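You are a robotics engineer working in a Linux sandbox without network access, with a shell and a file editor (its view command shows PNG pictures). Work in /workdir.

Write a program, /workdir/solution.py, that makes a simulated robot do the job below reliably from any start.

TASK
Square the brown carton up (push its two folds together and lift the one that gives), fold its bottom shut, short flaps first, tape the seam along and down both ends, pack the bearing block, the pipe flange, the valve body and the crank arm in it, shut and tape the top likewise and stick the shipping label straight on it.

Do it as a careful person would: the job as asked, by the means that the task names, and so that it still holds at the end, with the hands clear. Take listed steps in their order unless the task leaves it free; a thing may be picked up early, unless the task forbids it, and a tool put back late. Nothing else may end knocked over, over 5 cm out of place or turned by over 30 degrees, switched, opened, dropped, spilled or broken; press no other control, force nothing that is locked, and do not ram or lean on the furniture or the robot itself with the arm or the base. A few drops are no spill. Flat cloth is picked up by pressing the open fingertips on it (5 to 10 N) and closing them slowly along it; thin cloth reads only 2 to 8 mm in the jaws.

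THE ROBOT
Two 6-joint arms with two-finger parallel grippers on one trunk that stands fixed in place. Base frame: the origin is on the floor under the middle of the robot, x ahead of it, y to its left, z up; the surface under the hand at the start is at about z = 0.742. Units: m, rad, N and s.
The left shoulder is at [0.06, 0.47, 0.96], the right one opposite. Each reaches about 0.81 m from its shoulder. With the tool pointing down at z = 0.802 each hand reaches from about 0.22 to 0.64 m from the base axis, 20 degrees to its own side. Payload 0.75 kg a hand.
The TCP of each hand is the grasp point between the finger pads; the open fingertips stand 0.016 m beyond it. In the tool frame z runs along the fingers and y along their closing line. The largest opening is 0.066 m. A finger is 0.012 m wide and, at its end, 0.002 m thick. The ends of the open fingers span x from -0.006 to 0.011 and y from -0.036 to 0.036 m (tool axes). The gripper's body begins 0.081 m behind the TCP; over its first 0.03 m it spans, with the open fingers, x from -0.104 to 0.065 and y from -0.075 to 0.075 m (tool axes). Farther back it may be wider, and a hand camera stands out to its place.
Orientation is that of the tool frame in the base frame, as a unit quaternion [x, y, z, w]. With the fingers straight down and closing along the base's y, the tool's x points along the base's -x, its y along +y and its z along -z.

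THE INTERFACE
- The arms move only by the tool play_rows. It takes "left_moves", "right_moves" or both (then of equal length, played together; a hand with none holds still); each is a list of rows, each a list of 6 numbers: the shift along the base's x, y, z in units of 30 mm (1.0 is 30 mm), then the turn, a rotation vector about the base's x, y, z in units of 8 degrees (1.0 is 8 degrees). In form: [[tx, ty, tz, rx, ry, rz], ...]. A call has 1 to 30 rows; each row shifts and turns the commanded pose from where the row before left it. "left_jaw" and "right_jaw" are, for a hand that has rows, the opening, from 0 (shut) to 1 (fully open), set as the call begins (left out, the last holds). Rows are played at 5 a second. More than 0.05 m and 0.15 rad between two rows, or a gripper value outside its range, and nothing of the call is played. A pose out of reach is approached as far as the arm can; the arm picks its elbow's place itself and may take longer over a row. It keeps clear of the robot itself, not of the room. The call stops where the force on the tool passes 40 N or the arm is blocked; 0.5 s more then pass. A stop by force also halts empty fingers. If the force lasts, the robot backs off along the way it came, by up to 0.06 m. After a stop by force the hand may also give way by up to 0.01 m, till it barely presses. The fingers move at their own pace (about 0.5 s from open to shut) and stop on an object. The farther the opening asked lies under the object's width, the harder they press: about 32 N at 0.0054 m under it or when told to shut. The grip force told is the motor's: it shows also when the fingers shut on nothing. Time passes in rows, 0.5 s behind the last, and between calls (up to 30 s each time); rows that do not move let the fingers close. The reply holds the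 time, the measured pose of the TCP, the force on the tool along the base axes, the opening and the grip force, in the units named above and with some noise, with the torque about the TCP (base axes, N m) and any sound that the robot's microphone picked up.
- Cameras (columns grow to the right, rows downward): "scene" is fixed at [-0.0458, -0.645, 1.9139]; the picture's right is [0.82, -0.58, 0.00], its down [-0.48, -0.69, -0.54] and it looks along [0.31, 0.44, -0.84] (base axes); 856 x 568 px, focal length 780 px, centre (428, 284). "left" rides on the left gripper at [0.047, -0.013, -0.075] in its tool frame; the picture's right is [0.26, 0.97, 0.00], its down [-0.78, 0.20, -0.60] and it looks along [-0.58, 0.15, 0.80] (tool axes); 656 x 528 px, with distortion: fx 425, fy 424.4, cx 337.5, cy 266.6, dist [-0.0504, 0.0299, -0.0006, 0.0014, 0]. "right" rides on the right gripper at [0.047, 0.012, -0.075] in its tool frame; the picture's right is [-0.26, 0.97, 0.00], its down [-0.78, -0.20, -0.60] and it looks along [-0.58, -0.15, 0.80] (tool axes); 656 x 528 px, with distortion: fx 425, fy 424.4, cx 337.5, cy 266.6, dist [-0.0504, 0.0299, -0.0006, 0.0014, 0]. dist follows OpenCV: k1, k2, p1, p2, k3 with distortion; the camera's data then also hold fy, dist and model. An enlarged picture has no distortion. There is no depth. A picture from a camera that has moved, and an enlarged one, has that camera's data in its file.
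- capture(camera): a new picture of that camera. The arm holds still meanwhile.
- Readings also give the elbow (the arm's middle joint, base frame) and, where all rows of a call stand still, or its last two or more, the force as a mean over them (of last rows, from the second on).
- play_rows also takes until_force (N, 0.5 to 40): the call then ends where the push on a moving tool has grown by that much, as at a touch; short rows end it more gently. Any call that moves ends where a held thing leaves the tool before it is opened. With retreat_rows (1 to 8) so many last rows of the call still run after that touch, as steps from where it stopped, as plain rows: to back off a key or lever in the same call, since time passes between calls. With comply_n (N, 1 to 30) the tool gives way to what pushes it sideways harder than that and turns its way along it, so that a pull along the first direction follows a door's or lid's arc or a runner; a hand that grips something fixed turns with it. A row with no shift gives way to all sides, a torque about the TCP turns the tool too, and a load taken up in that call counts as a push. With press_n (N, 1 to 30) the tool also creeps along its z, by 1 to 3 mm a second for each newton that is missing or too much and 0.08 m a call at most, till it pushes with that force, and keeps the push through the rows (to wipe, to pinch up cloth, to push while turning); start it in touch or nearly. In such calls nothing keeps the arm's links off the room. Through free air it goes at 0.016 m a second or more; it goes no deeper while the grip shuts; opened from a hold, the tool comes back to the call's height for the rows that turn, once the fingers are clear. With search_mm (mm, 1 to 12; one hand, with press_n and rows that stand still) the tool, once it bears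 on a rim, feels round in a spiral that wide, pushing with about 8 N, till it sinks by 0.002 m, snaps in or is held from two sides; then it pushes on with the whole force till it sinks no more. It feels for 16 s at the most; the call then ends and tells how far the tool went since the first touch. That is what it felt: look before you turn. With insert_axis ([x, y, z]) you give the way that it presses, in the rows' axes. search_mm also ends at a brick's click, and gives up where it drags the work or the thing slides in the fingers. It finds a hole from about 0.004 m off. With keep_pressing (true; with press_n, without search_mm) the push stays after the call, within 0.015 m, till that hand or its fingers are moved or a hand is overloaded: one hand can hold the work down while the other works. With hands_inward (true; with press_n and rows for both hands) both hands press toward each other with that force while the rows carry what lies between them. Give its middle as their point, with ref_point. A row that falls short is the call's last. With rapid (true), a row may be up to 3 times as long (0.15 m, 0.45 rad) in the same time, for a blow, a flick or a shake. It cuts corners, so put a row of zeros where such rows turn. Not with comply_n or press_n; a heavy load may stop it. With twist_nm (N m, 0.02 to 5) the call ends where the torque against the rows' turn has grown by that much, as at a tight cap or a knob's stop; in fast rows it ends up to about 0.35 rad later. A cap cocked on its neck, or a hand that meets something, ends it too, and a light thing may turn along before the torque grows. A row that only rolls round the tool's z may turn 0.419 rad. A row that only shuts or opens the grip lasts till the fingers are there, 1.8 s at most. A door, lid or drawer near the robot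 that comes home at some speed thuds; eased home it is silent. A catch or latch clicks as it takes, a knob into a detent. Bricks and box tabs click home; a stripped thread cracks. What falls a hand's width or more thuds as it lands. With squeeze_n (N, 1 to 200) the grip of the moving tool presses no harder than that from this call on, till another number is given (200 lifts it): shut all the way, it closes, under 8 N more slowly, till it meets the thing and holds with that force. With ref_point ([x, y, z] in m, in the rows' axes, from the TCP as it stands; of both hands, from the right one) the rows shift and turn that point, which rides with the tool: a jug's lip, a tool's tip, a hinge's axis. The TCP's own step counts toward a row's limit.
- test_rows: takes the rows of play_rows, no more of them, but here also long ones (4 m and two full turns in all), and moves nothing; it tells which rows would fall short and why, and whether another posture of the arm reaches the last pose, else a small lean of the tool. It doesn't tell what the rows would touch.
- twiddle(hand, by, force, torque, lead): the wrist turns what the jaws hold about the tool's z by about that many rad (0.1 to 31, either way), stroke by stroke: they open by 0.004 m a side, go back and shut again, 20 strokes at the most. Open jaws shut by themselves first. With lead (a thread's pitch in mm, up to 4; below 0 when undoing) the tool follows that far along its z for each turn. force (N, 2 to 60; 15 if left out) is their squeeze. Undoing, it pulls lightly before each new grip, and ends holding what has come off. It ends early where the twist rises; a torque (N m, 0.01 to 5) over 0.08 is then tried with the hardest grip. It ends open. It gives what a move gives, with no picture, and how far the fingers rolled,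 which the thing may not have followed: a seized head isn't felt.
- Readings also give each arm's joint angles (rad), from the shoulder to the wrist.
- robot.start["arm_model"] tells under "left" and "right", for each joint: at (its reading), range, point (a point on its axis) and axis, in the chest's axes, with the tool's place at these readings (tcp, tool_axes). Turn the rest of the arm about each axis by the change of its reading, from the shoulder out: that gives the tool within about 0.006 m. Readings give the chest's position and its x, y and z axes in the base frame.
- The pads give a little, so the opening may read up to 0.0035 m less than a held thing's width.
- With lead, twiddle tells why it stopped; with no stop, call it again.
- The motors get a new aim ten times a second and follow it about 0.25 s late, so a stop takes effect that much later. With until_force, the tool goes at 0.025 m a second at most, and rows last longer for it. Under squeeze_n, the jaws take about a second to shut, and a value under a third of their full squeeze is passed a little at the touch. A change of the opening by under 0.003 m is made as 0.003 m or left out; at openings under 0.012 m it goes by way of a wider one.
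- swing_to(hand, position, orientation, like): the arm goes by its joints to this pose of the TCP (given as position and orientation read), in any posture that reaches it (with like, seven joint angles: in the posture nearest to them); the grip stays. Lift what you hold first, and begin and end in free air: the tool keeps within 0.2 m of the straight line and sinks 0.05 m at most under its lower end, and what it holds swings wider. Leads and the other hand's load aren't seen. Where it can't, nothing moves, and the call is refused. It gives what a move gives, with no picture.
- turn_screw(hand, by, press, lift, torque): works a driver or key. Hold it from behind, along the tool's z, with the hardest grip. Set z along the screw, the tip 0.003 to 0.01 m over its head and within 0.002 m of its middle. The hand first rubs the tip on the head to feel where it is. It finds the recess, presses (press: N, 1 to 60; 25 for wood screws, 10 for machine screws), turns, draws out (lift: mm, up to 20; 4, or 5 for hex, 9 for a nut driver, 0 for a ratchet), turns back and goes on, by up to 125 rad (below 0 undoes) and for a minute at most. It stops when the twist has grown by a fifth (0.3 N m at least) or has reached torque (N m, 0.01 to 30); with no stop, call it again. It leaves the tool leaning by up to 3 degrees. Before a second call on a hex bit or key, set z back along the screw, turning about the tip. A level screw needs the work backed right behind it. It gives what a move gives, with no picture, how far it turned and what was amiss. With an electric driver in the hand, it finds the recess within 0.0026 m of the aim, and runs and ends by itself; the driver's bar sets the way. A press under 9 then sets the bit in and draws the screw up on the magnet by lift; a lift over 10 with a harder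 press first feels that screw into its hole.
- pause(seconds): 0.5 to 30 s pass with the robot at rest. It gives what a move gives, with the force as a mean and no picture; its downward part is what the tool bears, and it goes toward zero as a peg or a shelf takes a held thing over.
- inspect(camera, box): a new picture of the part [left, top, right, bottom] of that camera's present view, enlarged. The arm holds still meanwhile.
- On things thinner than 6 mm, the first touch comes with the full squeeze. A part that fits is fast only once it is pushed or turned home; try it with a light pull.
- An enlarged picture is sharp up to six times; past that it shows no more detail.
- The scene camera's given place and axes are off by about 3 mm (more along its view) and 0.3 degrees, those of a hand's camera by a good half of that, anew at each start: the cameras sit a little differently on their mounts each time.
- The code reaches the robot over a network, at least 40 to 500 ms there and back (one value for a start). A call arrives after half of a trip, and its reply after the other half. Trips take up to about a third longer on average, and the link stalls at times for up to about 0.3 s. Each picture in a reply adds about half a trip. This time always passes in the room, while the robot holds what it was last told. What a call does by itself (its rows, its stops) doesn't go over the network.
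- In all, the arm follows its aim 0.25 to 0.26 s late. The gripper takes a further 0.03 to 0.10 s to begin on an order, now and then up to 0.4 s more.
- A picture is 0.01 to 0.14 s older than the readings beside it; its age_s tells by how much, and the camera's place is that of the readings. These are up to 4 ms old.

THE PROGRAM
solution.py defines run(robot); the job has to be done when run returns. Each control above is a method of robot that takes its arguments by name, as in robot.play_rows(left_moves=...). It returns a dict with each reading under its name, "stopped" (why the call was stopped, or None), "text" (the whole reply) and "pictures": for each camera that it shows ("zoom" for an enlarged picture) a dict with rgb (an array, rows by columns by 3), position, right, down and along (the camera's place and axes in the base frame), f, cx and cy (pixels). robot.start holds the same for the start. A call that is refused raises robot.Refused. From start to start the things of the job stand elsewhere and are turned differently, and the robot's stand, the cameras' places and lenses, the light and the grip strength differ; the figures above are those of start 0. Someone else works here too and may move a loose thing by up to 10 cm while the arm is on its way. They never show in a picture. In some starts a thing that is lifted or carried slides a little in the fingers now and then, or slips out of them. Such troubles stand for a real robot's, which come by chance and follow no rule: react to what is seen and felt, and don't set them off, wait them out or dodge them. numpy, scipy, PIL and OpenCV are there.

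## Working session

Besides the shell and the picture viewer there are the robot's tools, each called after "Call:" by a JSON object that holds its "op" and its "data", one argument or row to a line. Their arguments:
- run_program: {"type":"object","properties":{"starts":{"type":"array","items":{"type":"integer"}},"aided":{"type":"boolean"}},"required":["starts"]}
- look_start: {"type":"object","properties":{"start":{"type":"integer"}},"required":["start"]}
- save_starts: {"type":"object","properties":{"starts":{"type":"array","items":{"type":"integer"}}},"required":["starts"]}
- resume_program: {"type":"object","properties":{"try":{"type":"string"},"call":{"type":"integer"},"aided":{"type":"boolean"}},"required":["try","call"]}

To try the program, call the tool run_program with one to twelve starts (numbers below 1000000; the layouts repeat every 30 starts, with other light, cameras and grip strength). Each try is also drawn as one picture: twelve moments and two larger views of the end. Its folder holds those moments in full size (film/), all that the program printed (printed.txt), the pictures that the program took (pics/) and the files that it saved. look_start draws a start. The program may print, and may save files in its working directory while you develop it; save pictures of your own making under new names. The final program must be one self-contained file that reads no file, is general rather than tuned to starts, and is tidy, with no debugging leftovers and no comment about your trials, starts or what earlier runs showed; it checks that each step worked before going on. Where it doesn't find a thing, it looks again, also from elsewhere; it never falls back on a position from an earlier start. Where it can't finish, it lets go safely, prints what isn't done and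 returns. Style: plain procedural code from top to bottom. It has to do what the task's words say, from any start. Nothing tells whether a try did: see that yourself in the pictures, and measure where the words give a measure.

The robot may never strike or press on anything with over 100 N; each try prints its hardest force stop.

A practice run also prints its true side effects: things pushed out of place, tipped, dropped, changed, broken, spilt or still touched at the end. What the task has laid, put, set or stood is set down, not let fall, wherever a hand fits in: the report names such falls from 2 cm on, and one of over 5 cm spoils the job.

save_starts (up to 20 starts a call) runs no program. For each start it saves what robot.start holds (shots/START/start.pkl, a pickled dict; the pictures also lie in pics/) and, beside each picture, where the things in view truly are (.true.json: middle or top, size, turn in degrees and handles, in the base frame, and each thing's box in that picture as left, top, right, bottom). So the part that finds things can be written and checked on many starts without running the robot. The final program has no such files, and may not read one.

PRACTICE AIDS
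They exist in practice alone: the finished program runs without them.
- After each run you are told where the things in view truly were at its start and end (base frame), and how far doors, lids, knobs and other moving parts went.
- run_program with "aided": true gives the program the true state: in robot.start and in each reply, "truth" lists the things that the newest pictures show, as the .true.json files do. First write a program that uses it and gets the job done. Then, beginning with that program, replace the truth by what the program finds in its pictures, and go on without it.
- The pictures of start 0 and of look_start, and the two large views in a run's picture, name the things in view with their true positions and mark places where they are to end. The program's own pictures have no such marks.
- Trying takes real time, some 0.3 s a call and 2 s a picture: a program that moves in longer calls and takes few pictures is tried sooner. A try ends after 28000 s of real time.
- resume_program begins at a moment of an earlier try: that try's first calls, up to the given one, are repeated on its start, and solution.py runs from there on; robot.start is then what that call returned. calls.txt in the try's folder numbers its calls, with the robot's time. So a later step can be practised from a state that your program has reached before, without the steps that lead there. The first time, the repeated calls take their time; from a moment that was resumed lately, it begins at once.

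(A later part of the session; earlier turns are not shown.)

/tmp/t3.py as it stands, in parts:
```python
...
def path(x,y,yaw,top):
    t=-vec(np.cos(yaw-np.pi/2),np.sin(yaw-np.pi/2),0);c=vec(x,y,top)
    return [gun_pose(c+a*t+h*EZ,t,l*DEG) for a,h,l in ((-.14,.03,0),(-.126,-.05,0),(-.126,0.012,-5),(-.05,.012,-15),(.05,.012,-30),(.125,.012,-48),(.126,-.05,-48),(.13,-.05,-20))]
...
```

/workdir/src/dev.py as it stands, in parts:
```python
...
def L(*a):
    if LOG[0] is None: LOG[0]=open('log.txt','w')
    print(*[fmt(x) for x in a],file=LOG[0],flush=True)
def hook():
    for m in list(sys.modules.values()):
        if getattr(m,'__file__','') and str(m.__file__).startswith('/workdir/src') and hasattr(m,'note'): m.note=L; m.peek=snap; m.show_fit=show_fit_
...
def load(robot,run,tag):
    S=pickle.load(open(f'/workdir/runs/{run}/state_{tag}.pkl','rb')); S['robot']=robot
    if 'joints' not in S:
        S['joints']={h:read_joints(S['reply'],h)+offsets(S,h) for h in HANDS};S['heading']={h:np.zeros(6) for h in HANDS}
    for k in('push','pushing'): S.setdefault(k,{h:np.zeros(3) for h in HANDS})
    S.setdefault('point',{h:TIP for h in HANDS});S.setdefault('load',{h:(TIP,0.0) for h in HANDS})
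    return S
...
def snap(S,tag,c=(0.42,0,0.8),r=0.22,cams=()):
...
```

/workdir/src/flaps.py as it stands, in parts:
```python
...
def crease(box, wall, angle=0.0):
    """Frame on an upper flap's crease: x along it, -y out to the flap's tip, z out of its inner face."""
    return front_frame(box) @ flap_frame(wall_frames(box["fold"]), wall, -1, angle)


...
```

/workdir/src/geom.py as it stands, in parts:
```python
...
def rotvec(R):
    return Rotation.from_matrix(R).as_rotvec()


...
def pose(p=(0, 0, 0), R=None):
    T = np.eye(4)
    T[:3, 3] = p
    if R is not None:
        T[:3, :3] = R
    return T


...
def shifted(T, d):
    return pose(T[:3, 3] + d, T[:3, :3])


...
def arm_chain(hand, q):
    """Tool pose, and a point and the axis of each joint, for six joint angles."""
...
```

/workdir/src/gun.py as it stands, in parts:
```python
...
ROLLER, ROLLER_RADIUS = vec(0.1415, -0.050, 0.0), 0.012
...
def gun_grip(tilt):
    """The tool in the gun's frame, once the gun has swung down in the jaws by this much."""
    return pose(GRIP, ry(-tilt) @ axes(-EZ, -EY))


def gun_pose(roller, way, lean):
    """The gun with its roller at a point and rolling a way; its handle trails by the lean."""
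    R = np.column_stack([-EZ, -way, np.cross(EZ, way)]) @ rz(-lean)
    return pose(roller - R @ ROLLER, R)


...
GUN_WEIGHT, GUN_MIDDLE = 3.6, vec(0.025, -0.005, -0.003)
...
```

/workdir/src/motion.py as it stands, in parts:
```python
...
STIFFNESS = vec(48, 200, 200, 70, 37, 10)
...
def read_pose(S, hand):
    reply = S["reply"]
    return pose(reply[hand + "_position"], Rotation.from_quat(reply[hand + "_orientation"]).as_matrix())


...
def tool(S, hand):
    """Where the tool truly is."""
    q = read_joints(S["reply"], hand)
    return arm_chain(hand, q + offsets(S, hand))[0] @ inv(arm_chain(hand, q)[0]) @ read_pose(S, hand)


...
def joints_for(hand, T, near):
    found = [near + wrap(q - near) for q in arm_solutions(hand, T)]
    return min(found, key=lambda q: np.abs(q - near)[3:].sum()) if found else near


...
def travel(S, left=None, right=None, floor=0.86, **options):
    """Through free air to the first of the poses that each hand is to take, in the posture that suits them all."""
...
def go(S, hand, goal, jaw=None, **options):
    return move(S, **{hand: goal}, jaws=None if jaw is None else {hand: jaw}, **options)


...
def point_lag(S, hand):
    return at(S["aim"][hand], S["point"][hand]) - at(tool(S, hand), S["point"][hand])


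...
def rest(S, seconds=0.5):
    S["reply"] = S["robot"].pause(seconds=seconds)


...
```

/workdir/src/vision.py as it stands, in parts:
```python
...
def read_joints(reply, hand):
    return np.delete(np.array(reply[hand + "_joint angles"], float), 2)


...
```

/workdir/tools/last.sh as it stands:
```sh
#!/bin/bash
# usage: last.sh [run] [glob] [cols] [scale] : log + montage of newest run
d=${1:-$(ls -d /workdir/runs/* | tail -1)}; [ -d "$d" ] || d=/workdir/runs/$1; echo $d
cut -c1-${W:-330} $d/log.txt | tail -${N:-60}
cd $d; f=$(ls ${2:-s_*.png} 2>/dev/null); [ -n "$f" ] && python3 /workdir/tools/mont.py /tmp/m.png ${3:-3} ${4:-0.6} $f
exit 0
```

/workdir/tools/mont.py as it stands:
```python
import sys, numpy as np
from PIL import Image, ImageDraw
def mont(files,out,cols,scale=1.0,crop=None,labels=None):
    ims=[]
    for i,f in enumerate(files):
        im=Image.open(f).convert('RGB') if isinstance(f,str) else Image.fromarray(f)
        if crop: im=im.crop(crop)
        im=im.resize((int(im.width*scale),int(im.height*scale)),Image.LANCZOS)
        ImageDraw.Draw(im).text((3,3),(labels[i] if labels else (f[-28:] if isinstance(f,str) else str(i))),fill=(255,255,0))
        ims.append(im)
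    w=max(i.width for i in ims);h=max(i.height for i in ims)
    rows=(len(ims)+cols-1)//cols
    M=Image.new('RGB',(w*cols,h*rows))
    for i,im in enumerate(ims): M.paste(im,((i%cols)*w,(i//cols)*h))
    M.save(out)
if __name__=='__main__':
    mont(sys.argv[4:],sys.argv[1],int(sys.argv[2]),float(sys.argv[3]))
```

Call:
{"op": "resume_program", "data": {
  "try": "044_start8",
  "call": 224,
  "aided": true
}}

```text
start 8: the program ran to its end; ended at 373 s after 24 calls; force stops 0; side effects: ct box back bottom is still touched; ct box front bottom is still touched; ct gun is still touched; picture: runs/045_start8/film.png
truly, at the start (base frame, m): brown carton middle [0.447, 0.015, 0.744], turned -75.0 degrees; bearing block middle [0.4, 0.297, 0.754], turned 110.0 degrees; brown carton inside top [0.404, 0.003, 0.82], turned -75.0 degrees; pipe flange middle [0.323, -0.298, 0.757], turned 79.0 degrees; valve body middle [0.474, 0.313, 0.757], turned -98.0 degrees; crank arm middle [0.445, -0.506, 0.752], turned -4.0 degrees; shipping label middle [0.586, 0.265, 0.815], turned -107.0 degrees; brown carton back bottom flap middle [0.4, -0.153, 0.753], turned to 0.0 degrees (shut 90.0, open 0.0); brown carton front bottom flap middle [0.361, -0.008, 0.744], turned to 0.0 degrees (shut 90.0, open 0.0); brown carton left wall middle [0.438, 0.049, 0.75], turned to 2.0 degrees (shut 90.0, open 0.0); brown carton left bottom flap middle [0.356, 0.027, 0.75], turned to 0.0 degrees (shut 90.0, open 0.0); brown carton back wall middle [0.485, -0.13, 0.753], turned to 178.0 degrees (shut 90.0, open 0.0); brown carton left top flap middle [0.52, 0.07, 0.75], turned to 0.0 degrees (shut 90.0, open 0.0); label feeder middle [0.611, 0.258, 0.777],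 turned -107.0 degrees; brown carton front top flap middle [0.533, 0.037, 0.744], turned to 0.0 degrees (shut 90.0, open 0.0); brown carton back top flap middle [0.571, -0.107, 0.753], turned to 0.0 degrees (shut 90.0, open 0.0)
truly, at the end (base frame, m): brown carton middle [0.42, 0.037, 0.874], turned 151.0 degrees; bearing block middle [0.4, 0.297, 0.754], turned 110.0 degrees; brown carton inside top [0.381, -0.03, 0.916], turned 151.0 degrees; pipe flange middle [0.323, -0.298, 0.757], turned 79.0 degrees; valve body middle [0.474, 0.313, 0.757], turned -98.0 degrees; crank arm middle [0.445, -0.506, 0.752], turned -4.0 degrees; shipping label middle [0.586, 0.265, 0.815], turned -107.0 degrees; brown carton right bottom flap middle [0.32, 0.005, 0.915], turned to 90.0 degrees (shut 90.0, open 0.0); brown carton right wall middle [0.288, 0.021, 0.866], turned to 92.4 degrees (shut 90.0, open 0.0); brown carton front bottom flap middle [0.399, 0.004, 0.923], turned to 90.3 degrees (shut 90.0, open 0.0); red tape gun middle [0.492, -0.065, 1.06], turned -42.0 degrees; brown carton back bottom flap middle [0.368, -0.067, 0.922], turned to 89.8 degrees (shut 90.0, open 0.0); brown carton back wall middle [0.353, -0.101, 0.87], turned to 87.6 degrees (shut 90.0, open 0.0); brown carton right top flap middle [0.294, 0.021, 0.781], turned to 0.2 degrees (shut 90.0, open 0.0); brown carton left bottom flap middle [0.447, -0.069, 0.922], turned to 90.0 degrees (shut 90.0, open 0.0); brown carton front top flap middle [0.426, 0.038, 0.785], turned to -1.6 degrees (shut 90.0, open 0.0)
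truly, parts that move: brown carton back bottom flap turns from 90 (shut) to 0 (open) degrees: 0 at the start, 0 to 90.3 on the way, 89.8 at the end; brown carton front bottom flap turns from 90 (shut) to 0 (open) degrees: 0 at the start, 0 to 90.3 on the way, 90.3 at the end; brown carton left wall turns from 90 (shut) to 0 (open) degrees: 2 at the start, 2 to 2 on the way, 2 at the end; brown carton left bottom flap turns from 90 (shut) to 0 (open) degrees: 0 at the start, 0 to 90 on the way, 90 at the end; brown carton back wall turns from 90 (shut) to 0 (open) degrees: 178 at the start, 87.6 to 178 on the way, 87.6 at the end; brown carton left top flap turns from 90 (shut) to 0 (open) degrees: 0 at the start, 0 to 0 on the way, 0 at the end; brown carton front top flap turns from 90 (shut) to 0 (open) degrees: 0 at the start, -1.6 to 4.4 on the way, -1.6 at the end; brown carton back top flap turns from 90 (shut) to 0 (open) degrees: 0 at the start, 0 to 0 on the way, 0 at the end
```

```bash
cd /workdir; tools/last.sh "" 's_*.png' 3 0.7
```

```text
/workdir/runs/045_start8
[-0.0115, -0.0135, -0.0185]
[-0.0069, -0.0064, -0.0146, -0.0361, 0.0182, 0.0163]
roll -0.1135 -0.045 0 0 lag [5.2469, -4.7789, -10.4679] [0.8722, -1.538, 0.0022] 0.0 0.0 0.0 True
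roll -0.1135 -0.045 0 0 lag [5.243, -4.9463, -6.451] [0.9199, -1.4444, 0.4495] 0.5798 -0.3324 6.2808 False
roll -0.1135 -0.0338 -0.75 0.0 lag [3.9858, -3.514, -3.3951] [0.4199, -1.222, 0.5648] 2.0 -0.6858 10.0 False
roll -0.1135 -0.0225 -1.5 0.0 lag [-2.7199, -0.7232, -3.9492] [0.0866, -0.8394, 0.6686] 2.4454 -0.9258 10.0 True
roll -0.1135 -0.0112 -2.25 0.0 lag [1.6913, 0.2923, -4.8112] [-0.0134, -0.8781, 0.5384] 1.9941 -1.1433 10.0 False
roll -0.1135 0.0 -3.0 0.0 lag [-3.1726, 1.5678, -5.7715] [-0.3376, -0.6325, 0.481] 2.2657 -1.0287 10.0 True
corner carton [0.432, 0.051, 0.87] 155.0 90 fbf=90.3 ftf=3.8 kbf=90.3 kw=87.6 lbf=90 rbf=90.1 rw=92.4
    [['red tape gun', [0.545, -0.078, 1.064], 92]] model [0.5457, -0.0792, 1.0676] roller -0.1097 -0.0016 0.0032
roll -0.1135 0.0 -3.0 30.0 lag [-0.891, -1.3741, -5.4872] [0.393, -1.0178, 0.4288] 1.8559 -0.9826 10.0 False
roll -0.1135 0.0 -3.0 60.0 lag [-2.7961, -1.6302, -4.8411] [0.4898, -1.0883, 0.3224] 1.6622 -1.1963 10.0 False
roll -0.1135 0.0 -3.0 90.0 lag [-3.2449, -3.5731, -10.7351] [1.2017, -1.0712, -0.3498] 1.3427 -1.5169 10.0 False
roll -0.1018 0.0 -3.0 90.0 lag [8.1678, -6.6218, -15.1351] [1.906, -0.4801, -0.1506] 1.084 -2.0307 10.0 True
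roll -0.09 0.0 -3.0 90.0 lag [20.1693, -6.7391, -14.5453] [1.8515, 0.568, 0.3929] 1.3682 -2.6644 10.0 False
top carton [0.432, 0.05, 0.87] 155.0 90 fbf=90.3 ftf=3.7 kbf=90.3 kw=87.6 lbf=90 rbf=90.1 rw=92.4
    [['red tape gun', [0.539, -0.08, 1.05], 91]] model [0.5397, -0.0814, 1.0532] roller -0.1102 0.0067 -0.0125
roll -0.0783 0.0 -3.0 90.0 lag [24.9237, -10.2252, -14.5252] [2.3643, 0.822, 1.1721] 2.2878 -3.0716 10.0 False
roll -0.0667 0.0 -3.0 90.0 lag [18.8699, -7.7048, -15.2375] [2.1964, 0.5441, 0.889] 3.3867 -3.8517 10.0 False
roll -0.055 0.0 -3.0 90.0 lag [23.6561, -8.0615, -13.4652] [1.9137, 0.526, 1.857] 4.2229 -4.0 10.0 False
roll -0.0433 0.0 -3.0 90.0 lag [23.3217, -7.1351, -12.7157] [1.8145, 0.5974, 2.2456] 5.3057 -4.0 10.0 False
roll -0.0317 0.0 -3.0 90.0 lag [17.7138, -7.692, -13.4081] [2.0467, -0.012, 2.1919] 6.3916 -4.0 10.0 False
roll -0.02 0.0 -3.0 90.0 lag [17.5428, -7.2469, -13.8366] [2.1187, -0.0543, 2.3269] 7.1833 -4.0 10.0 False
mid carton [0.42, 0.037, 0.874] 151.0 92 fbf=90.3 ftf=-1.6 kbf=89.8 kw=87.6 lbf=90 rbf=90 rw=92.4
    [['red tape gun', [0.492, -0.065, 1.06], 73]] model [0.4742, -0.0529, 1.0536] roller -0.0375 0.0072 -0.0118
== saved mid call 248 t 373.3
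```

View /tmp/m.png

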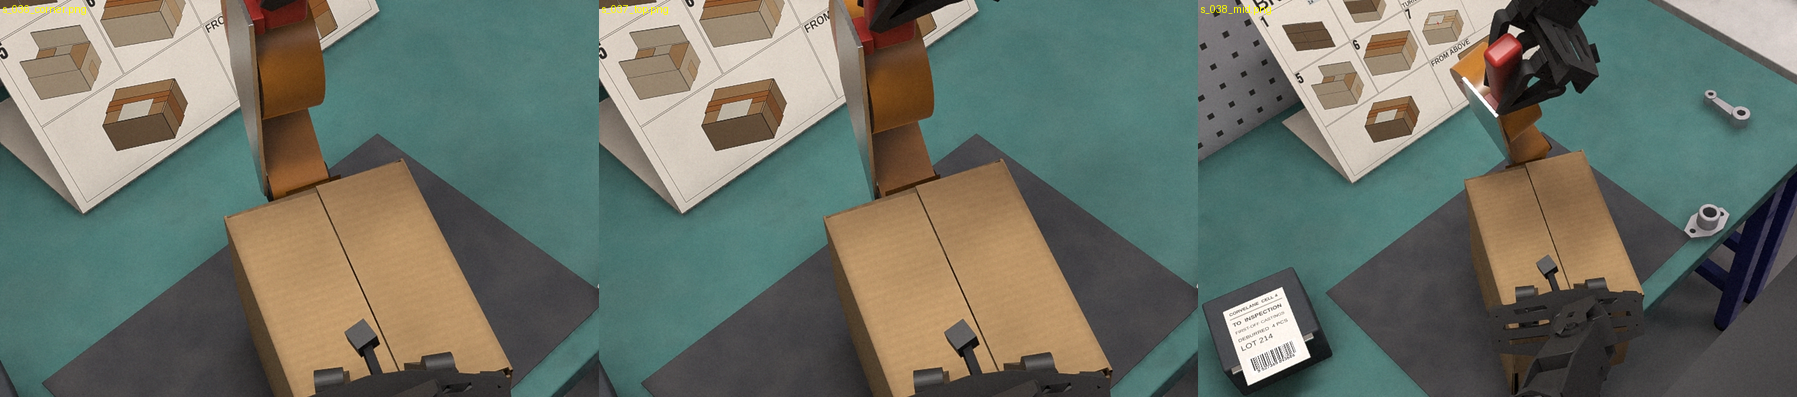

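```bash
cd /workdir; cat > solution.py <<'E'
import sys; sys.path[:0]=['/workdir/src','/workdir/tools']
from gun import *
from dev import *
hook()
def run(robot):
    S=load(robot,'044_start8','beside')
    box=S['box'];box['place']=vec(.4045,-.0175,66*DEG)
    Hd=S['Hd'];L('bias',S['bias']['right'],S['heading']['right'])
    way=-crease(box,'front')[:3,0];c=vec(*box['place'][:2],0.921);side=np.cross(EZ,way)
    S['bias']['right']=np.zeros(6)
    S['point']['right']=at(inv(Hd),ROLLER)
    def jl(tag):
        q=read_joints(S['reply'],'right');qc=joints_for('right',S['order']['right']@inv(read_pose(S,'right'))@arm_chain('right',q)[0],q)
        m,pts,dirs=arm_chain('right',q)
        L(tag,'dq',((qc-q)/DEG).round(2),'head',S['heading']['right'].round(1),'perN',(np.cross(dirs,at(m@inv(Hd),GUN_MIDDLE)-pts)[:,2]/STIFFNESS/DEG).round(2),'lag',(point_lag(S,'right')*1000).round(1))
    def gk(tag,p,r=0.13,cams=()):
        rr=snap(S,tag,c=p,r=r,cams=cams)
        g=[t for t in rr['truth'] if 'tape' in t['name']]
        Gm=tool(S,'right')@inv(Hd);ro=at(Gm,ROLLER)-c
        L('   ',g,'model',Gm[:3,3],'roller',ro@way,ro@np.cross(EZ,way),ro[2])
    jl('start')
    gk('a',c-0.13*way+0.1*EZ,0.2,('right','left'))
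    def P(a,s,h,l=0): return gun_pose(c+a*way+s*side+h*EZ,way,l*DEG)@Hd
    for k,p in enumerate([(-.15,0.03,-.01),(-.15,0.06,-.045),(-.15,0.12,-.045),(-.15,.12,.03),(-.08,.1,.06),(0,.1,.06,-20),(0,.1,.12,-20),(0,.1,.05,-20),(0,.1,.1,-48),(0.05,.12,.06,-48)]):
        go(S,'right',P(*p),step=0.012);jl(str(p))
        if k in(4,8): gk('b',c+p[0]*way+0.15*EZ,0.2,('right','left'))
E
```

```text
(no output)
```

Call:
{"op": "resume_program", "data": {
  "try": "044_start8",
  "call": 224,
  "aided": true
}}

```text
start 8: the program ran to its end; ended at 373 s after 19 calls; force stops 0; side effects: ct box back bottom is still touched; ct box front bottom is still touched; ct gun is still touched; picture: runs/046_start8/film.png
truly, at the start (base frame, m): brown carton middle [0.447, 0.015, 0.744], turned -75.0 degrees; bearing block middle [0.4, 0.297, 0.754], turned 110.0 degrees; brown carton inside top [0.404, 0.003, 0.82], turned -75.0 degrees; pipe flange middle [0.323, -0.298, 0.757], turned 79.0 degrees; valve body middle [0.474, 0.313, 0.757], turned -98.0 degrees; crank arm middle [0.445, -0.506, 0.752], turned -4.0 degrees; shipping label middle [0.586, 0.265, 0.815], turned -107.0 degrees; brown carton back bottom flap middle [0.4, -0.153, 0.753], turned to 0.0 degrees (shut 90.0, open 0.0); brown carton front bottom flap middle [0.361, -0.008, 0.744], turned to 0.0 degrees (shut 90.0, open 0.0); brown carton left wall middle [0.438, 0.049, 0.75], turned to 2.0 degrees (shut 90.0, open 0.0); brown carton left bottom flap middle [0.356, 0.027, 0.75], turned to 0.0 degrees (shut 90.0, open 0.0); brown carton back wall middle [0.485, -0.13, 0.753], turned to 178.0 degrees (shut 90.0, open 0.0); brown carton left top flap middle [0.52, 0.07,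 0.75], turned to 0.0 degrees (shut 90.0, open 0.0); label feeder middle [0.611, 0.258, 0.777], turned -107.0 degrees; brown carton front top flap middle [0.533, 0.037, 0.744], turned to 0.0 degrees (shut 90.0, open 0.0); brown carton back top flap middle [0.571, -0.107, 0.753], turned to 0.0 degrees (shut 90.0, open 0.0)
truly, at the end (base frame, m): brown carton middle [0.435, 0.051, 0.868], turned 156.0 degrees; bearing block middle [0.4, 0.297, 0.754], turned 110.0 degrees; brown carton inside top [0.403, -0.018, 0.913], turned 156.0 degrees; pipe flange middle [0.323, -0.298, 0.757], turned 79.0 degrees; valve body middle [0.474, 0.313, 0.757], turned -98.0 degrees; crank arm middle [0.445, -0.506, 0.752], turned -4.0 degrees; shipping label middle [0.586, 0.265, 0.815], turned -107.0 degrees; brown carton right bottom flap middle [0.339, 0.012, 0.915], turned to 90.1 degrees (shut 90.0, open 0.0); brown carton right wall middle [0.304, 0.026, 0.868], turned to 92.4 degrees (shut 90.0, open 0.0); red tape gun middle [0.243, -0.069, 1.124], turned -21.0 degrees; brown carton front bottom flap middle [0.419, 0.017, 0.919], turned to 90.3 degrees (shut 90.0, open 0.0); brown carton back bottom flap middle [0.393, -0.056, 0.919], turned to 90.3 degrees (shut 90.0, open 0.0); brown carton back wall middle [0.377, -0.091, 0.868], turned to 87.6 degrees (shut 90.0, open 0.0); brown carton right top flap middle [0.304, 0.026, 0.783], turned to 0.2 degrees (shut 90.0, open 0.0); brown carton left bottom flap middle [0.472, -0.052, 0.915], turned to 90.0 degrees (shut 90.0, open 0.0); brown carton front top flap middle [0.434, 0.049, 0.78], turned to 4.4 degrees (shut 90.0, open 0.0)
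truly, parts that move: brown carton back bottom flap turns from 90 (shut) to 0 (open) degrees: 0 at the start, 0 to 90.3 on the way, 90.3 at the end; brown carton front bottom flap turns from 90 (shut) to 0 (open) degrees: 0 at the start, 0 to 90.3 on the way, 90.3 at the end; brown carton left wall turns from 90 (shut) to 0 (open) degrees: 2 at the start, 2 to 2 on the way, 2 at the end; brown carton left bottom flap turns from 90 (shut) to 0 (open) degrees: 0 at the start, 0 to 90 on the way, 90 at the end; brown carton back wall turns from 90 (shut) to 0 (open) degrees: 178 at the start, 87.6 to 178 on the way, 87.6 at the end; brown carton left top flap turns from 90 (shut) to 0 (open) degrees: 0 at the start, 0 to 0 on the way, 0 at the end; brown carton front top flap turns from 90 (shut) to 0 (open) degrees: 0 at the start, 0 to 4.4 on the way, 4.4 at the end; brown carton back top flap turns from 90 (shut) to 0 (open) degrees: 0 at the start, 0 to 0 on the way, 0 at the end
```

```bash
cd /workdir; W=420 tools/last.sh "" 's_*.png' 3 0.7
```

```text
/workdir/runs/046_start8
bias [-0.0038, -0.0053, -0.0073, -0.0257, 0.0034, 0.004] [-1.0, 1.0, -1.0, -1.0, 1.0, 1.0]
start dq [-0.27, -1.53, 3.2, -0.37, -1.42, -0.91] head [-1.0, 1.0, -1.0, -1.0, 1.0, 1.0] perN [0.0, -0.18, -0.12, 0.06, -0.16, -0.04] lag [-1.8, 1.2, -0.5]
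a carton [0.435, 0.051, 0.868] 156.0 90 fbf=90.3 ftf=4.4 kbf=90.3 kw=87.6 lbf=90 rbf=90.1 rw=92.4
    [{'name': 'red tape gun', 'centre': [0.582, -0.104, 1.014], 'size': [0.307, 0.125, 0.058], 'yaw': 67.0, 'tilt': 90, 'foot_top_z': [0.86, 1.167], 'handles': [[0.566, -0.097, 1.107]]}] model [0.5884, -0.1051, 1.0182] roller -0.1542 0.0049 -0.0445
(-0.15, 0.03, -0.01) dq [-0.16, -4.6, 5.48, -0.03, -2.22, -2.01] head [-1.0, -1.0, 0.5, 1.0, 1.0, -1.0] perN [0.0, -0.18, -0.11, 0.07, -0.17, -0.04] lag [-4.8, -9.2, -0.3]
(-0.15, 0.06, -0.045) dq [-0.07, -3.11, 3.75, -0.5, -1.57, -1.04] head [-1.0, -1.0, 1.0, 1.0, -1.0, -1.0] perN [0.0, -0.17, -0.12, 0.08, -0.15, -0.04] lag [-5.6, -10.2, -6.2]
(-0.15, 0.12, -0.045) dq [-0.19, -2.01, 2.4, -0.57, -0.98, -0.83] head [-1.0, -1.0, 1.0, 1.0, -1.0, -1.0] perN [0.0, -0.16, -0.12, 0.08, -0.12, -0.04] lag [-4.4, -10.0, -8.7]
(-0.15, 0.12, 0.03) dq [-0.12, -1.14, 2.42, -1.04, -0.61, -1.11] head [-1.0, 1.0, -1.0, -1.0, 1.0, 1.0] perN [0.0, -0.16, -0.11, 0.08, -0.15, -0.04] lag [-6.3, -12.2, -10.1]
(-0.08, 0.1, 0.06) dq [0.08, -3.11, 3.97, -0.28, -1.06, -1.3] head [1.0, -1.0, 0.7, -1.0, -1.0, 1.0] perN [0.0, -0.15, -0.11, 0.06, -0.18, -0.04] lag [-7.1, -12.8, -8.6]
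b carton [0.435, 0.051, 0.868] 156.0 90 fbf=90.3 ftf=4.4 kbf=90.3 kw=87.6 lbf=90 rbf=90.1 rw=92.4
    [{'name': 'red tape gun', 'centre': [0.483, -0.151, 1.126], 'size': [0.307, 0.125, 0.058], 'yaw': 89.0, 'tilt': 92, 'foot_top_z': [0.971, 1.282], 'handles': [[0.467, -0.147, 1.22]]}] model [0.4895, -0.1532, 1.1304] roller -0.0813 0.0854 0.0686
(0, 0.1, 0.06, -20) dq [0.43, -2.49, 3.79, -1.28, -1.18, 1.2] head [1.0, -1.0, 1.0, -1.0, -1.0, 1.0] perN [0.0, -0.14, -0.13, -0.05, -0.23, -0.15] lag [-7.5, -13.9, -13.9]
(0, 0.1, 0.12, -20) dq [0.41, -2.13, 4.18, -1.05, -1.53, 0.84] head [1.0, 1.0, -1.0, 1.0, 1.0, -1.0] perN [0.0, -0.14, -0.12, -0.04, -0.23, -0.15] lag [-7.1, -15.0, -14.8]
(0, 0.1, 0.05, -20) dq [0.31, -2.4, 3.85, -1.18, -1.78, 1.45] head [1.0, -1.0, 1.0, -1.0, -1.0, 1.0] perN [0.0, -0.14, -0.13, -0.05, -0.23, -0.15] lag [-6.4, -11.3, -13.9]
(0, 0.1, 0.1, -48) dq [0.5, -0.1, 3.24, -2.05, 0.63, 3.53] head [1.0, 1.0, 1.0, -1.0, 1.0, 1.0] perN [0.0, -0.12, -0.11, -0.17, -0.1, -0.27] lag [-5.0, -12.2, -19.5]
b carton [0.435, 0.051, 0.868] 156.0 90 fbf=90.3 ftf=4.4 kbf=90.3 kw=87.6 lbf=90 rbf=90.1 rw=92.4
    [{'name': 'red tape gun', 'centre': [0.296, -0.07, 1.166], 'size': [0.307, 0.125, 0.058], 'yaw': -20.0, 'tilt': 90, 'foot_top_z': [1.018, 1.314], 'handles': [[0.219, -0.041, 1.214]]}] model [0.2995, -0.07, 1.1709] roller 0.0004 0.0868 0.1195
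(0.05, 0.12, 0.06, -48) dq [0.57, 0.33, 2.5, -1.14, 0.99, 3.4] head [1.0, 1.0, 1.0, -1.0, 1.0, 1.0] perN [0.0, -0.11, -0.1, -0.18, -0.02, -0.28] lag [-6.6, -9.8, -18.8]
```

View /tmp/m.png

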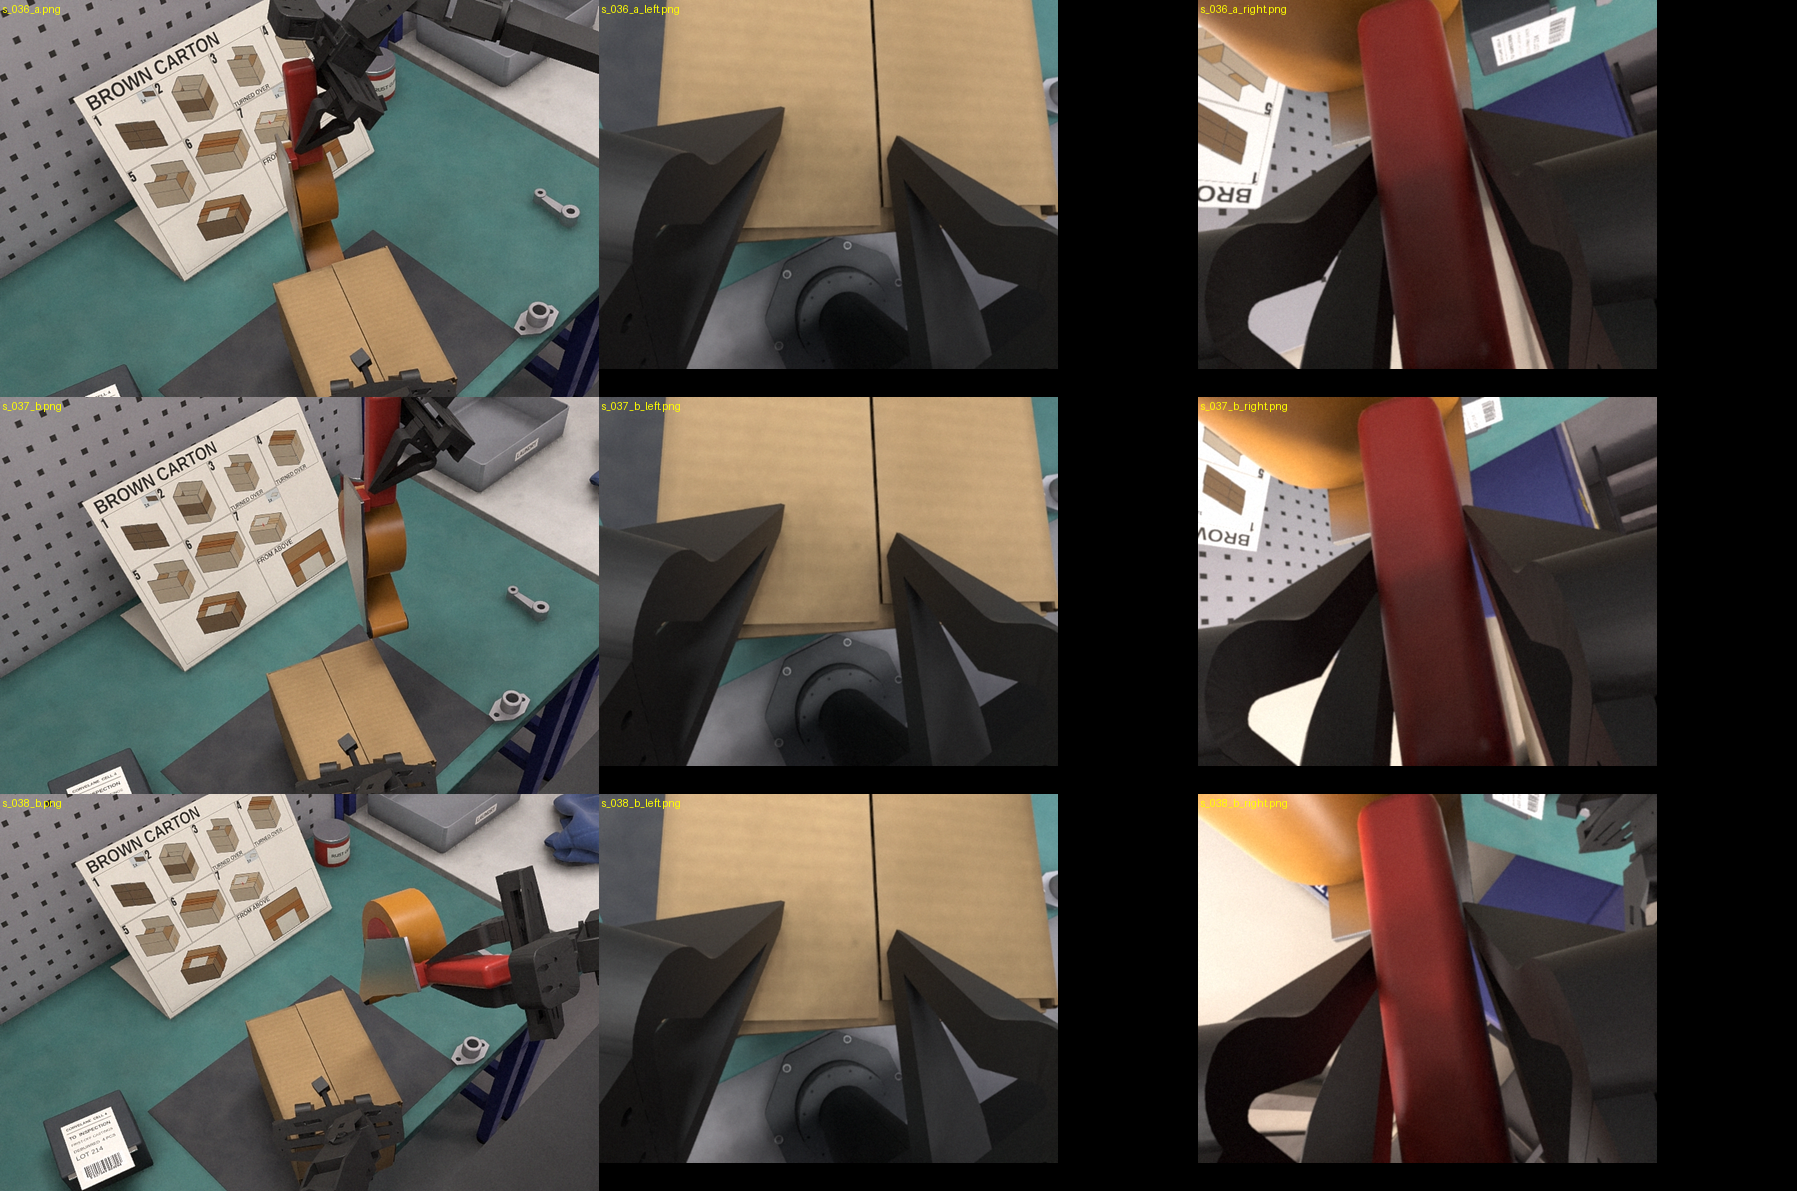

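```bash
cd /workdir; cat > solution.py <<'E'
import sys; sys.path[:0]=['/workdir/src','/workdir/tools']
from gun import *
from dev import *
hook()
def run(robot):
    S=load(robot,'044_start8','beside')
    box=S['box'];box['place']=vec(.4045,-.0175,66*DEG)
    Hd=S['Hd']
    way=-crease(box,'front')[:3,0];c=vec(*box['place'][:2],0.921);side=np.cross(EZ,way)
    S['bias']['right']=np.zeros(6)
    def jl(tag):
        A,B=S['order']['right'],read_pose(S,'right')
        L(tag,'order-read',((A[:3,3]-B[:3,3])*1000).round(1),(rotvec(A[:3,:3]@B[:3,:3].T)/DEG).round(1),'head',S['heading']['right'].round(1),S['reply']['right_contact_force'],read_joints(S['reply'],'right')/DEG)
    def P(a,s,h,l=0): return gun_pose(c+a*way+s*side+h*EZ,way,l*DEG)@Hd
    jl('start')
    for k,p in enumerate([(-.15,0.12,-.045),(-.15,.12,.05),(0,.1,.06,-20)]):
        go(S,'right',P(*p),step=0.012);jl(str(p))
    L(S['reply']['text'])
    for k in range(3):
        rest(S,3);jl('rest')
    A=S['order']['right']
    S['reply']=robot.swing_to(hand='right',position=A[:3,3].tolist(),orientation=Rotation.from_matrix(A[:3,:3]).as_quat().tolist())
    jl('swing');L(S['reply']['text'])
    for k,p in enumerate([(0,.1,.12,-20),(0,.1,.05,-20),(0,.1,.1,-48),(0.05,.12,.06,-48),(0,.1,.06,-20),(-.15,.12,.05),(-.15,0.12,-.045)]):
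        go(S,'right',P(*p),step=0.012);jl(str(p))
E
```

```text
(no output)
```

Call:
{"op": "resume_program", "data": {
  "try": "044_start8",
  "call": 224
}}

```text
start 8: the program ran to its end; ended at 391 s after 14 calls; force stops 0; side effects: ct box back bottom is still touched; ct box front bottom is still touched; ct gun is still touched; picture: runs/047_start8/film.png
truly, at the start (base frame, m): brown carton middle [0.447, 0.015, 0.744], turned -75.0 degrees; bearing block middle [0.4, 0.297, 0.754], turned 110.0 degrees; brown carton inside top [0.404, 0.003, 0.82], turned -75.0 degrees; pipe flange middle [0.323, -0.298, 0.757], turned 79.0 degrees; valve body middle [0.474, 0.313, 0.757], turned -98.0 degrees; crank arm middle [0.445, -0.506, 0.752], turned -4.0 degrees; shipping label middle [0.586, 0.265, 0.815], turned -107.0 degrees; brown carton back bottom flap middle [0.4, -0.153, 0.753], turned to 0.0 degrees (shut 90.0, open 0.0); brown carton front bottom flap middle [0.361, -0.008, 0.744], turned to 0.0 degrees (shut 90.0, open 0.0); brown carton left wall middle [0.438, 0.049, 0.75], turned to 2.0 degrees (shut 90.0, open 0.0); brown carton left bottom flap middle [0.356, 0.027, 0.75], turned to 0.0 degrees (shut 90.0, open 0.0); brown carton back wall middle [0.485, -0.13, 0.753], turned to 178.0 degrees (shut 90.0, open 0.0); brown carton left top flap middle [0.52, 0.07, 0.75], turned to 0.0 degrees (shut 90.0, open 0.0); label feeder middle [0.611, 0.258, 0.777], turned -107.0 degrees; brown carton front top flap middle [0.533, 0.037, 0.744], turned to 0.0 degrees (shut 90.0, open 0.0); brown carton back top flap middle [0.571, -0.107, 0.753], turned to 0.0 degrees (shut 90.0, open 0.0)
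truly, at the end (base frame, m): brown carton middle [0.435, 0.051, 0.868], turned 155.0 degrees; bearing block middle [0.4, 0.297, 0.754], turned 110.0 degrees; brown carton inside top [0.403, -0.018, 0.913], turned 155.0 degrees; pipe flange middle [0.323, -0.298, 0.757], turned 79.0 degrees; valve body middle [0.474, 0.313, 0.757], turned -98.0 degrees; crank arm middle [0.445, -0.506, 0.752], turned -4.0 degrees; shipping label middle [0.586, 0.265, 0.815], turned -107.0 degrees; brown carton right bottom flap middle [0.34, 0.012, 0.915], turned to 90.1 degrees (shut 90.0, open 0.0); brown carton right wall middle [0.304, 0.026, 0.868], turned to 92.4 degrees (shut 90.0, open 0.0); red tape gun middle [0.53, -0.209, 0.998], turned -173.0 degrees; brown carton front bottom flap middle [0.419, 0.017, 0.919], turned to 90.3 degrees (shut 90.0, open 0.0); brown carton back bottom flap middle [0.393, -0.056, 0.919], turned to 90.3 degrees (shut 90.0, open 0.0); brown carton back wall middle [0.377, -0.091, 0.868], turned to 87.6 degrees (shut 90.0, open 0.0); brown carton right top flap middle [0.304, 0.026, 0.783], turned to 0.2 degrees (shut 90.0, open 0.0); brown carton left bottom flap middle [0.472, -0.052, 0.915], turned to 90.0 degrees (shut 90.0, open 0.0); brown carton front top flap middle [0.434, 0.049, 0.78], turned to 4.4 degrees (shut 90.0, open 0.0)
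truly, parts that move: brown carton back bottom flap turns from 90 (shut) to 0 (open) degrees: 0 at the start, 0 to 90.3 on the way, 90.3 at the end; brown carton front bottom flap turns from 90 (shut) to 0 (open) degrees: 0 at the start, 0 to 90.3 on the way, 90.3 at the end; brown carton left wall turns from 90 (shut) to 0 (open) degrees: 2 at the start, 2 to 2 on the way, 2 at the end; brown carton left bottom flap turns from 90 (shut) to 0 (open) degrees: 0 at the start, 0 to 90 on the way, 90 at the end; brown carton back wall turns from 90 (shut) to 0 (open) degrees: 178 at the start, 87.6 to 178 on the way, 87.6 at the end; brown carton left top flap turns from 90 (shut) to 0 (open) degrees: 0 at the start, 0 to 0 on the way, 0 at the end; brown carton front top flap turns from 90 (shut) to 0 (open) degrees: 0 at the start, 0 to 4.4 on the way, 4.4 at the end; brown carton back top flap turns from 90 (shut) to 0 (open) degrees: 0 at the start, 0 to 0 on the way, 0 at the end
```

```bash
cd /workdir; W=420 tools/last.sh "" 'none' 3 0.7; tail -32 runs/044_start8/calls.txt | cut -c1-200
```

```text
/workdir/runs/047_start8
start order-read [-0.6, -5.8, -3.6] [-0.6, -0.3, -0.3] head [-1.0, 1.0, -1.0, -1.0, 1.0, 1.0] [-20.2, -10.9, -12.8] [28.5906, 37.586, 40.2789, 27.502, 68.9268, -38.3882]
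(-0.15, 0.12, -0.045) order-read [-6.7, -5.1, 1.1] [-0.7, -1.4, 0.3] head [-1.0, -1.0, 1.0, 1.0, -1.0, -1.0] [15.2, 6.2, 0.3] [19.4233, 16.1001, 74.0834, 36.8985, 62.1086, -54.0872]
(-0.15, 0.12, 0.05) order-read [-4.9, -5.0, -7.0] [-1.4, -0.4, 0.3] head [-1.0, 1.0, -1.0, -1.0, 1.0, 1.0] [-15.5, -5.2, -14.6] [19.4233, 20.2827, 49.389, 33.117, 78.8963, -42.6281]
(0, 0.1, 0.06, -20) order-read [-5.4, -10.5, -5.9] [-0.3, -0.4, -0.6] head [1.0, -1.0, 1.0, -1.0, 1.0, 1.0] [7.2, 10.4, 2.9] [58.0979, -3.7242, 81.0162, -7.7922, 57.525, -13.5218]
t: 361.1
left_position: [0.3253, 0.0215, 0.94]
left_orientation: [0.857, -0.317, 0.391, 0.114]
left_contact_force: [-0.5, 0.2, 18.7]
left_torque: [-0.35, 0.04, -0.09]
left_grip_width: 0.0399
left_grasp_force: 0.1
left_joint angles: [1.185, 0.262, 0.0, 1.876, -1.051, 0.464, -1.826]
left_elbow: [0.1108, 0.3451, 1.2339]
right_position: [0.3299, -0.0795, 1.1897]
right_orientation: [-0.549, 0.74, 0.083, 0.38]
right_contact_force: [7.2, 10.4, 2.9]
right_torque: [0.13, 0.2, 0.1]
right_grip_width: 0.0217
right_grasp_force: 24.5
right_joint angles: [1.014, -0.065, 0.0, 1.414, -0.136, 1.004, -0.236]
right_elbow: [0.081, -0.436, 1.263]
right joints allow a turn about the tool's z of: [3.142, -2.793]
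chest position: [-0.0002, 0.0001, 0.9601]
chest axes: [[1.0, 0.0, 0.0002], [0.0, 1.0, 0.0], [-0.0002, 0.0, 1.0]]
stops so far: 1, the hardest at 41 N
rest order-read [-5.3, -10.0, -5.6] [-0.3, -0.4, -0.6] head [1.0, -1.0, 1.0, -1.0, 1.0, 1.0] [6.5, 8.5, 1.8] [58.0979, -3.7815, 81.0735, -8.0214, 57.525, -13.5218]
rest order-read [-5.0, -9.7, -5.4] [-0.2, -0.3, -0.6] head [1.0, -1.0, 1.0, -1.0, 1.0, 1.0] [5.7, 7.2, 0.7] [58.2125, -3.7815, 81.1881, -8.0214, 57.525, -13.5218]
rest order-read [-4.7, -9.5, -5.4] [-0.2, -0.3, -0.6] head [1.0, -1.0, 1.0, -1.0, 1.0, 1.0] [5.0, 7.8, 0.3] [58.2125, -3.8961, 81.3027, -8.0214, 57.525, -13.5218]
swing order-read [-3.8, -3.9, 21.5] [2.5, -1.9, 0.3] head [1.0, -1.0, 1.0, -1.0, 1.0, 1.0] [7.2, 9.8, 2.3] [58.2125, -4.1253, 85.4853, -8.8808, 56.7228, -12.3186]
t: 372.8
left_position: [0.325, 0.0214, 0.94]
left_orientation: [0.857, -0.317, 0.391, 0.114]
left_contact_force: [0.3, 0.5, 18.6]
left_torque: [-0.32, 0.0, -0.08]
left_grip_width: 0.0399
left_grasp_force: 0.0
left_joint angles: [1.187, 0.262, 0.0, 1.876, -1.051, 0.464, -1.826]
left_elbow: [0.1108, 0.3451, 1.2339]
right_position: [0.3283, -0.0861, 1.1623]
right_orientation: [-0.551, 0.751, 0.069, 0.358]
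right_contact_force: [7.2, 9.8, 2.3]
right_torque: [-0.05, 0.21, 0.0]
right_grip_width: 0.0217
right_grasp_force: 25.0
right_joint angles: [1.016, -0.072, 0.0, 1.492, -0.155, 0.99, -0.215]
right_elbow: [0.08, -0.4381, 1.2642]
chest position: [-0.0001, 0.0001, 0.9601]
chest axes: [[1.0, 0.0, 0.0002], [0.0, 1.0, 0.0], [-0.0002, 0.0, 1.0]]
stops so far: 1, the hardest at 41 N
(0, 0.1, 0.12, -20) order-read [-1.6, -0.6, 18.1] [2.1, -1.9, 0.6] head [1.0, 1.0, -1.0, 1.0, 1.0, -1.0] [-5.3, -9.7, -14.6] [58.2125, -0.8021, 69.3852, -7.3912, 69.2133, -15.1834]
(0, 0.1, 0.05, -20) order-read [-2.9, -3.3, 22.6] [2.4, -1.8, 0.1] head [1.0, -1.0, 1.0, -1.0, -1.0, 1.0] [6.6, 9.8, 1.9] [58.2125, -4.5837, 88.0063, -9.11, 54.4883, -11.9748]
(0, 0.1, 0.1, -48) order-read [0.8, -1.2, 12.9] [0.8, -1.8, 0.2] head [1.0, 1.0, 1.0, -1.0, 1.0, 1.0] [0.9, 0.4, 0.2] [83.5945, -2.4064, 91.3868, -50.8214, 64.2859, 11.1727]
(0.05, 0.12, 0.06, -48) order-read [1.3, -0.9, 10.1] [0.8, -1.5, 0.2] head [1.0, 1.0, 1.0, -1.0, 1.0, 1.0] [0.4, 1.1, 1.1] [92.7046, -2.1199, 98.3196, -55.8061, 68.1247, 23.4913]
(0, 0.1, 0.06, -20) order-read [1.6, 1.1, 19.2] [2.2, -1.8, 0.4] head [-1.0, 1.0, -1.0, 1.0, 1.0, -1.0] [-6.0, -8.8, -12.4] [58.0979, -4.5264, 85.7718, -8.9954, 56.8947, -12.0894]
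(-0.15, 0.12, 0.05) order-read [-0.6, 0.5, 20.0] [1.5, -2.3, 0.3] head [-1.0, 1.0, -1.0, 1.0, 1.0, -1.0] [-15.4, -4.6, -13.3] [19.4806, 19.0222, 55.1758, 31.7992, 77.8077, -44.5188]
(-0.15, 0.12, -0.045) order-read [-1.3, -0.2, 25.9] [1.7, -2.8, -0.2] head [-1.0, -0.8, 1.0, 1.0, -1.0, -1.0] [8.9, 3.1, -4.6] [19.4806, 16.2147, 77.6931, 35.9245, 61.0773, -55.5196]
202 317.9 s inspect
203 321.4 s play_rows
204 322.6 s pause
205 322.7 s capture
206 322.8 s inspect
207 329.7 s play_rows
208 330.7 s play_rows
209 331.5 s play_rows
210 332.3 s play_rows
211 333.5 s play_rows
212 335.3 s play_rows
213 335.5 s inspect
214 338.2 s play_rows
215 338.3 s inspect
216 341.0 s play_rows
217 342.1 s pause
218 342.2 s inspect
219 347.1 s play_rows
220 347.2 s inspect
221 349.9 s play_rows
222 350.7 s play_rows
223 351.5 s play_rows
224 351.6 s inspect
225 353.5 s play_rows
226 353.6 s inspect
227 355.9 s play_rows
228 356.0 s inspect
229 357.8 s play_rows
230 360.8 s play_rows
231 360.9 s inspect
232 363.5 s play_rows
233 363.6 s inspect
```

```bash
cd /workdir; cat runs/042_start8/solution.py | tail -32; cut -c1-200 runs/042_start8/log.txt | tail -14; cat > solution.py <<'E'
import sys; sys.path[:0]=['/workdir/src','/workdir/tools']
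from gun import *
from dev import *
hook()
def run(robot):
    S=load(robot,'042_start8','gun')
    L(S['bias'])
    S['bias']['right']=np.zeros(6)
    def jl(tag):
        A,B=S['order']['right'],read_pose(S,'right')
        L(tag,'order-read',((A[:3,3]-B[:3,3])*1000).round(1),(rotvec(A[:3,:3]@B[:3,:3].T)/DEG).round(1),'head',S['heading']['right'].round(1),S['reply']['right_contact_force'],(read_joints(S['reply'],'right')/DEG).round(0),S['reply']['stopped'],[l for l in S['reply']['text'].split('\n') if not l.startswith(('left','right','chest','t:','stops'))])
    def swing():
        A=S['order']['right']
        S['reply']=robot.swing_to(hand='right',position=A[:3,3].tolist(),orientation=Rotation.from_matrix(A[:3,:3]).as_quat().tolist());jl('swing')
    jl('start')
    T=S['aim']['right']
    for d in (.04,.08,.04,0.08,.04):
        go(S,'right',shifted(T,d*EZ),step=0.012);jl(str(d))
    swing()
    for d in (.08,.04):
        go(S,'right',shifted(T,d*EZ),step=0.012);jl(str(d))
    swing()
    box=S['box'];box['place']=vec(.4045,-.0175,66*DEG)
    Hd=pose((-0.0585,-0.0196,-0.0044),gun_grip(48*DEG)[:3,:3])
    way=-crease(box,'front')[:3,0];c=vec(*box['place'][:2],0.921);side=np.cross(EZ,way)
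    def P(a,s,h,l=0): return gun_pose(c+a*way+s*side+h*EZ,way,l*DEG)@Hd
    travel(S,right=P(-.145,.13,0),floor=1.06);jl('over')
    for k,p in enumerate([(-.145,0,-.045),(-.15,0.12,-.045),(-.15,.12,.05),(0,.1,.06,-20)]):
        go(S,'right',P(*p),step=0.012);jl(str(p))
    swing()
E
```

```text
import sys; sys.path[:0]=['/workdir/src','/workdir/tools']
from gun import *
from dev import *
import time
hook()
def run(robot):
    S=load(robot,'041_start8','short')
    box=S['box']
    import carton,flaps; carton.peek=lambda *a:None
    def pk(S,tag): snap(S,tag,c=(0.4,-0.02,0.88),r=0.16)
    flaps.peek=pk
    fold_long_flaps(S,box)
    box=find_carton(S,with_flaps(box,SHUT,*WALLS),hands=['right'])
    save(S,'long')
    G=pose((.54,-.381,GUN_Z),rz(7*DEG))
    T,sc=gun_pickup(G);L(sc,arm_solutions('right',T)[0]/DEG)
    travel(S,right=[shifted(T,0.08*EZ),T],jaws={'right':0.055})
    go(S,'right',shifted(T,0.03*EZ));settle(S,'right')
    go(S,'right',T,step=0.01)
    L('w',set_jaw(S,'right',0,5))
    def gk(tag,c):
        rr=snap(S,tag,c=c,r=0.17);L([t for t in rr['truth'] if 'gun' in t['name']]);show(S,tag,['right']);L(tool(S,'right'),S['reply']['right_joint angles'])
    gk('grip',(0.5,-0.38,0.8))
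    U=pose(T[:3,3]+vec(0,0,0.24),rz(-25*DEG)@G[:3,:3]@gun_grip(0)[:3,:3])
    S['push']['right']=3*EZ
    go(S,'right',blend(T,U,0.5),step=0.012);gk('half',(0.5,-0.38,0.85))
    go(S,'right',U,step=0.012);rest(S);gk('up',(0.5,-0.38,0.92))
    save(S,'gun')
w 0.0227
grip carton [0.435, 0.051, 0.868] 156.0 90 fbf=90.3 ftf=4.3 kbf=90.3 kw=87.6 lbf=90 lw=92.4 rbf=90 rw=92.4
[{'name': 'red tape gun', 'centre': [0.541, -0.38, 0.769], 'size': [0.307, 0.125, 0.058], 'yaw': 7.0, 'tilt': 0, 'foot_top_z': [0.74, 0.798], 'handles': [[0.45, -0.407, 0.769]]}]
grip right t 335.3 tip [0.4974, -0.406, 0.7527] lag [1.5, -0.3, -0.8] [-0.2, -0.1, 0.3] F [-0.4, -0.1, 5.6] w 0.0227
[[0.9815, 0.1153, 0.1528, 0.4911], [0.1338, -0.984, -0.1173, -0.4046], [0.1369, 0.1356, -0.9813, 0.7678], [0.0, 0.0, 0.0, 1.0]] [0.206, 0.55, 0.0, 1.854, -0.206, 0.641, -2.857]
half carton [0.435, 0.051, 0.868] 156.0 90 fbf=90.3 ftf=4.3 kbf=90.3 kw=87.6 lbf=90 lw=92.4 rbf=90.1 rw=92.4
[{'name': 'red tape gun', 'centre': [0.543, -0.388, 0.85], 'size': [0.307, 0.125, 0.058], 'yaw': -7.0, 'tilt': 38, 'foot_top_z': [0.73, 0.97], 'handles': [[0.468, -0.396, 0.907]]}]
half right t 338.2 tip [0.4984, -0.4035, 0.8671] lag [-0.8, -2.7, 4.3] [-0.6, -0.2, -0.3] F [-0.3, 0.1, -11.1] w 0.0217
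[[0.9937, -0.0891, 0.0679, 0.4933], [-0.0853, -0.9947, -0.0575, -0.4023], [0.0727, 0.0514, -0.996, 0.8827], [0.0, 0.0, 0.0, 1.0]] [0.173, 0.36, 0.0, 1.695, -0.03, 1.047, -2.836]
up carton [0.435, 0.051, 0.868] 156.0 90 fbf=90.3 ftf=4.3 kbf=90.3 kw=87.6 lbf=90 lw=92.4 rbf=90.1 rw=92.4
[{'name': 'red tape gun', 'centre': [0.542, -0.396, 0.962], 'size': [0.307, 0.125, 0.058], 'yaw': -16.0, 'tilt': 48, 'foot_top_z': [0.829, 1.096], 'handles': [[0.477, -0.395, 1.031]]}]
up right t 342.1 tip [0.4996, -0.4037, 0.9867] lag [-3.3, -2.1, 4.3] [-1.2, -0.4, -0.5] F [0.2, 0.3, -9.6] w 0.0217
[[0.9537, -0.3005, -0.0077, 0.4959], [-0.3003, -0.9536, 0.0212, -0.4028], [-0.0137, -0.0179, -0.9997, 1.0027], [0.0, 0.0, 0.0, 1.0]] [0.129, 0.293, 0.0, 1.374, 0.073, 1.492, -2.702]
== saved gun call 218 t 342.1
```

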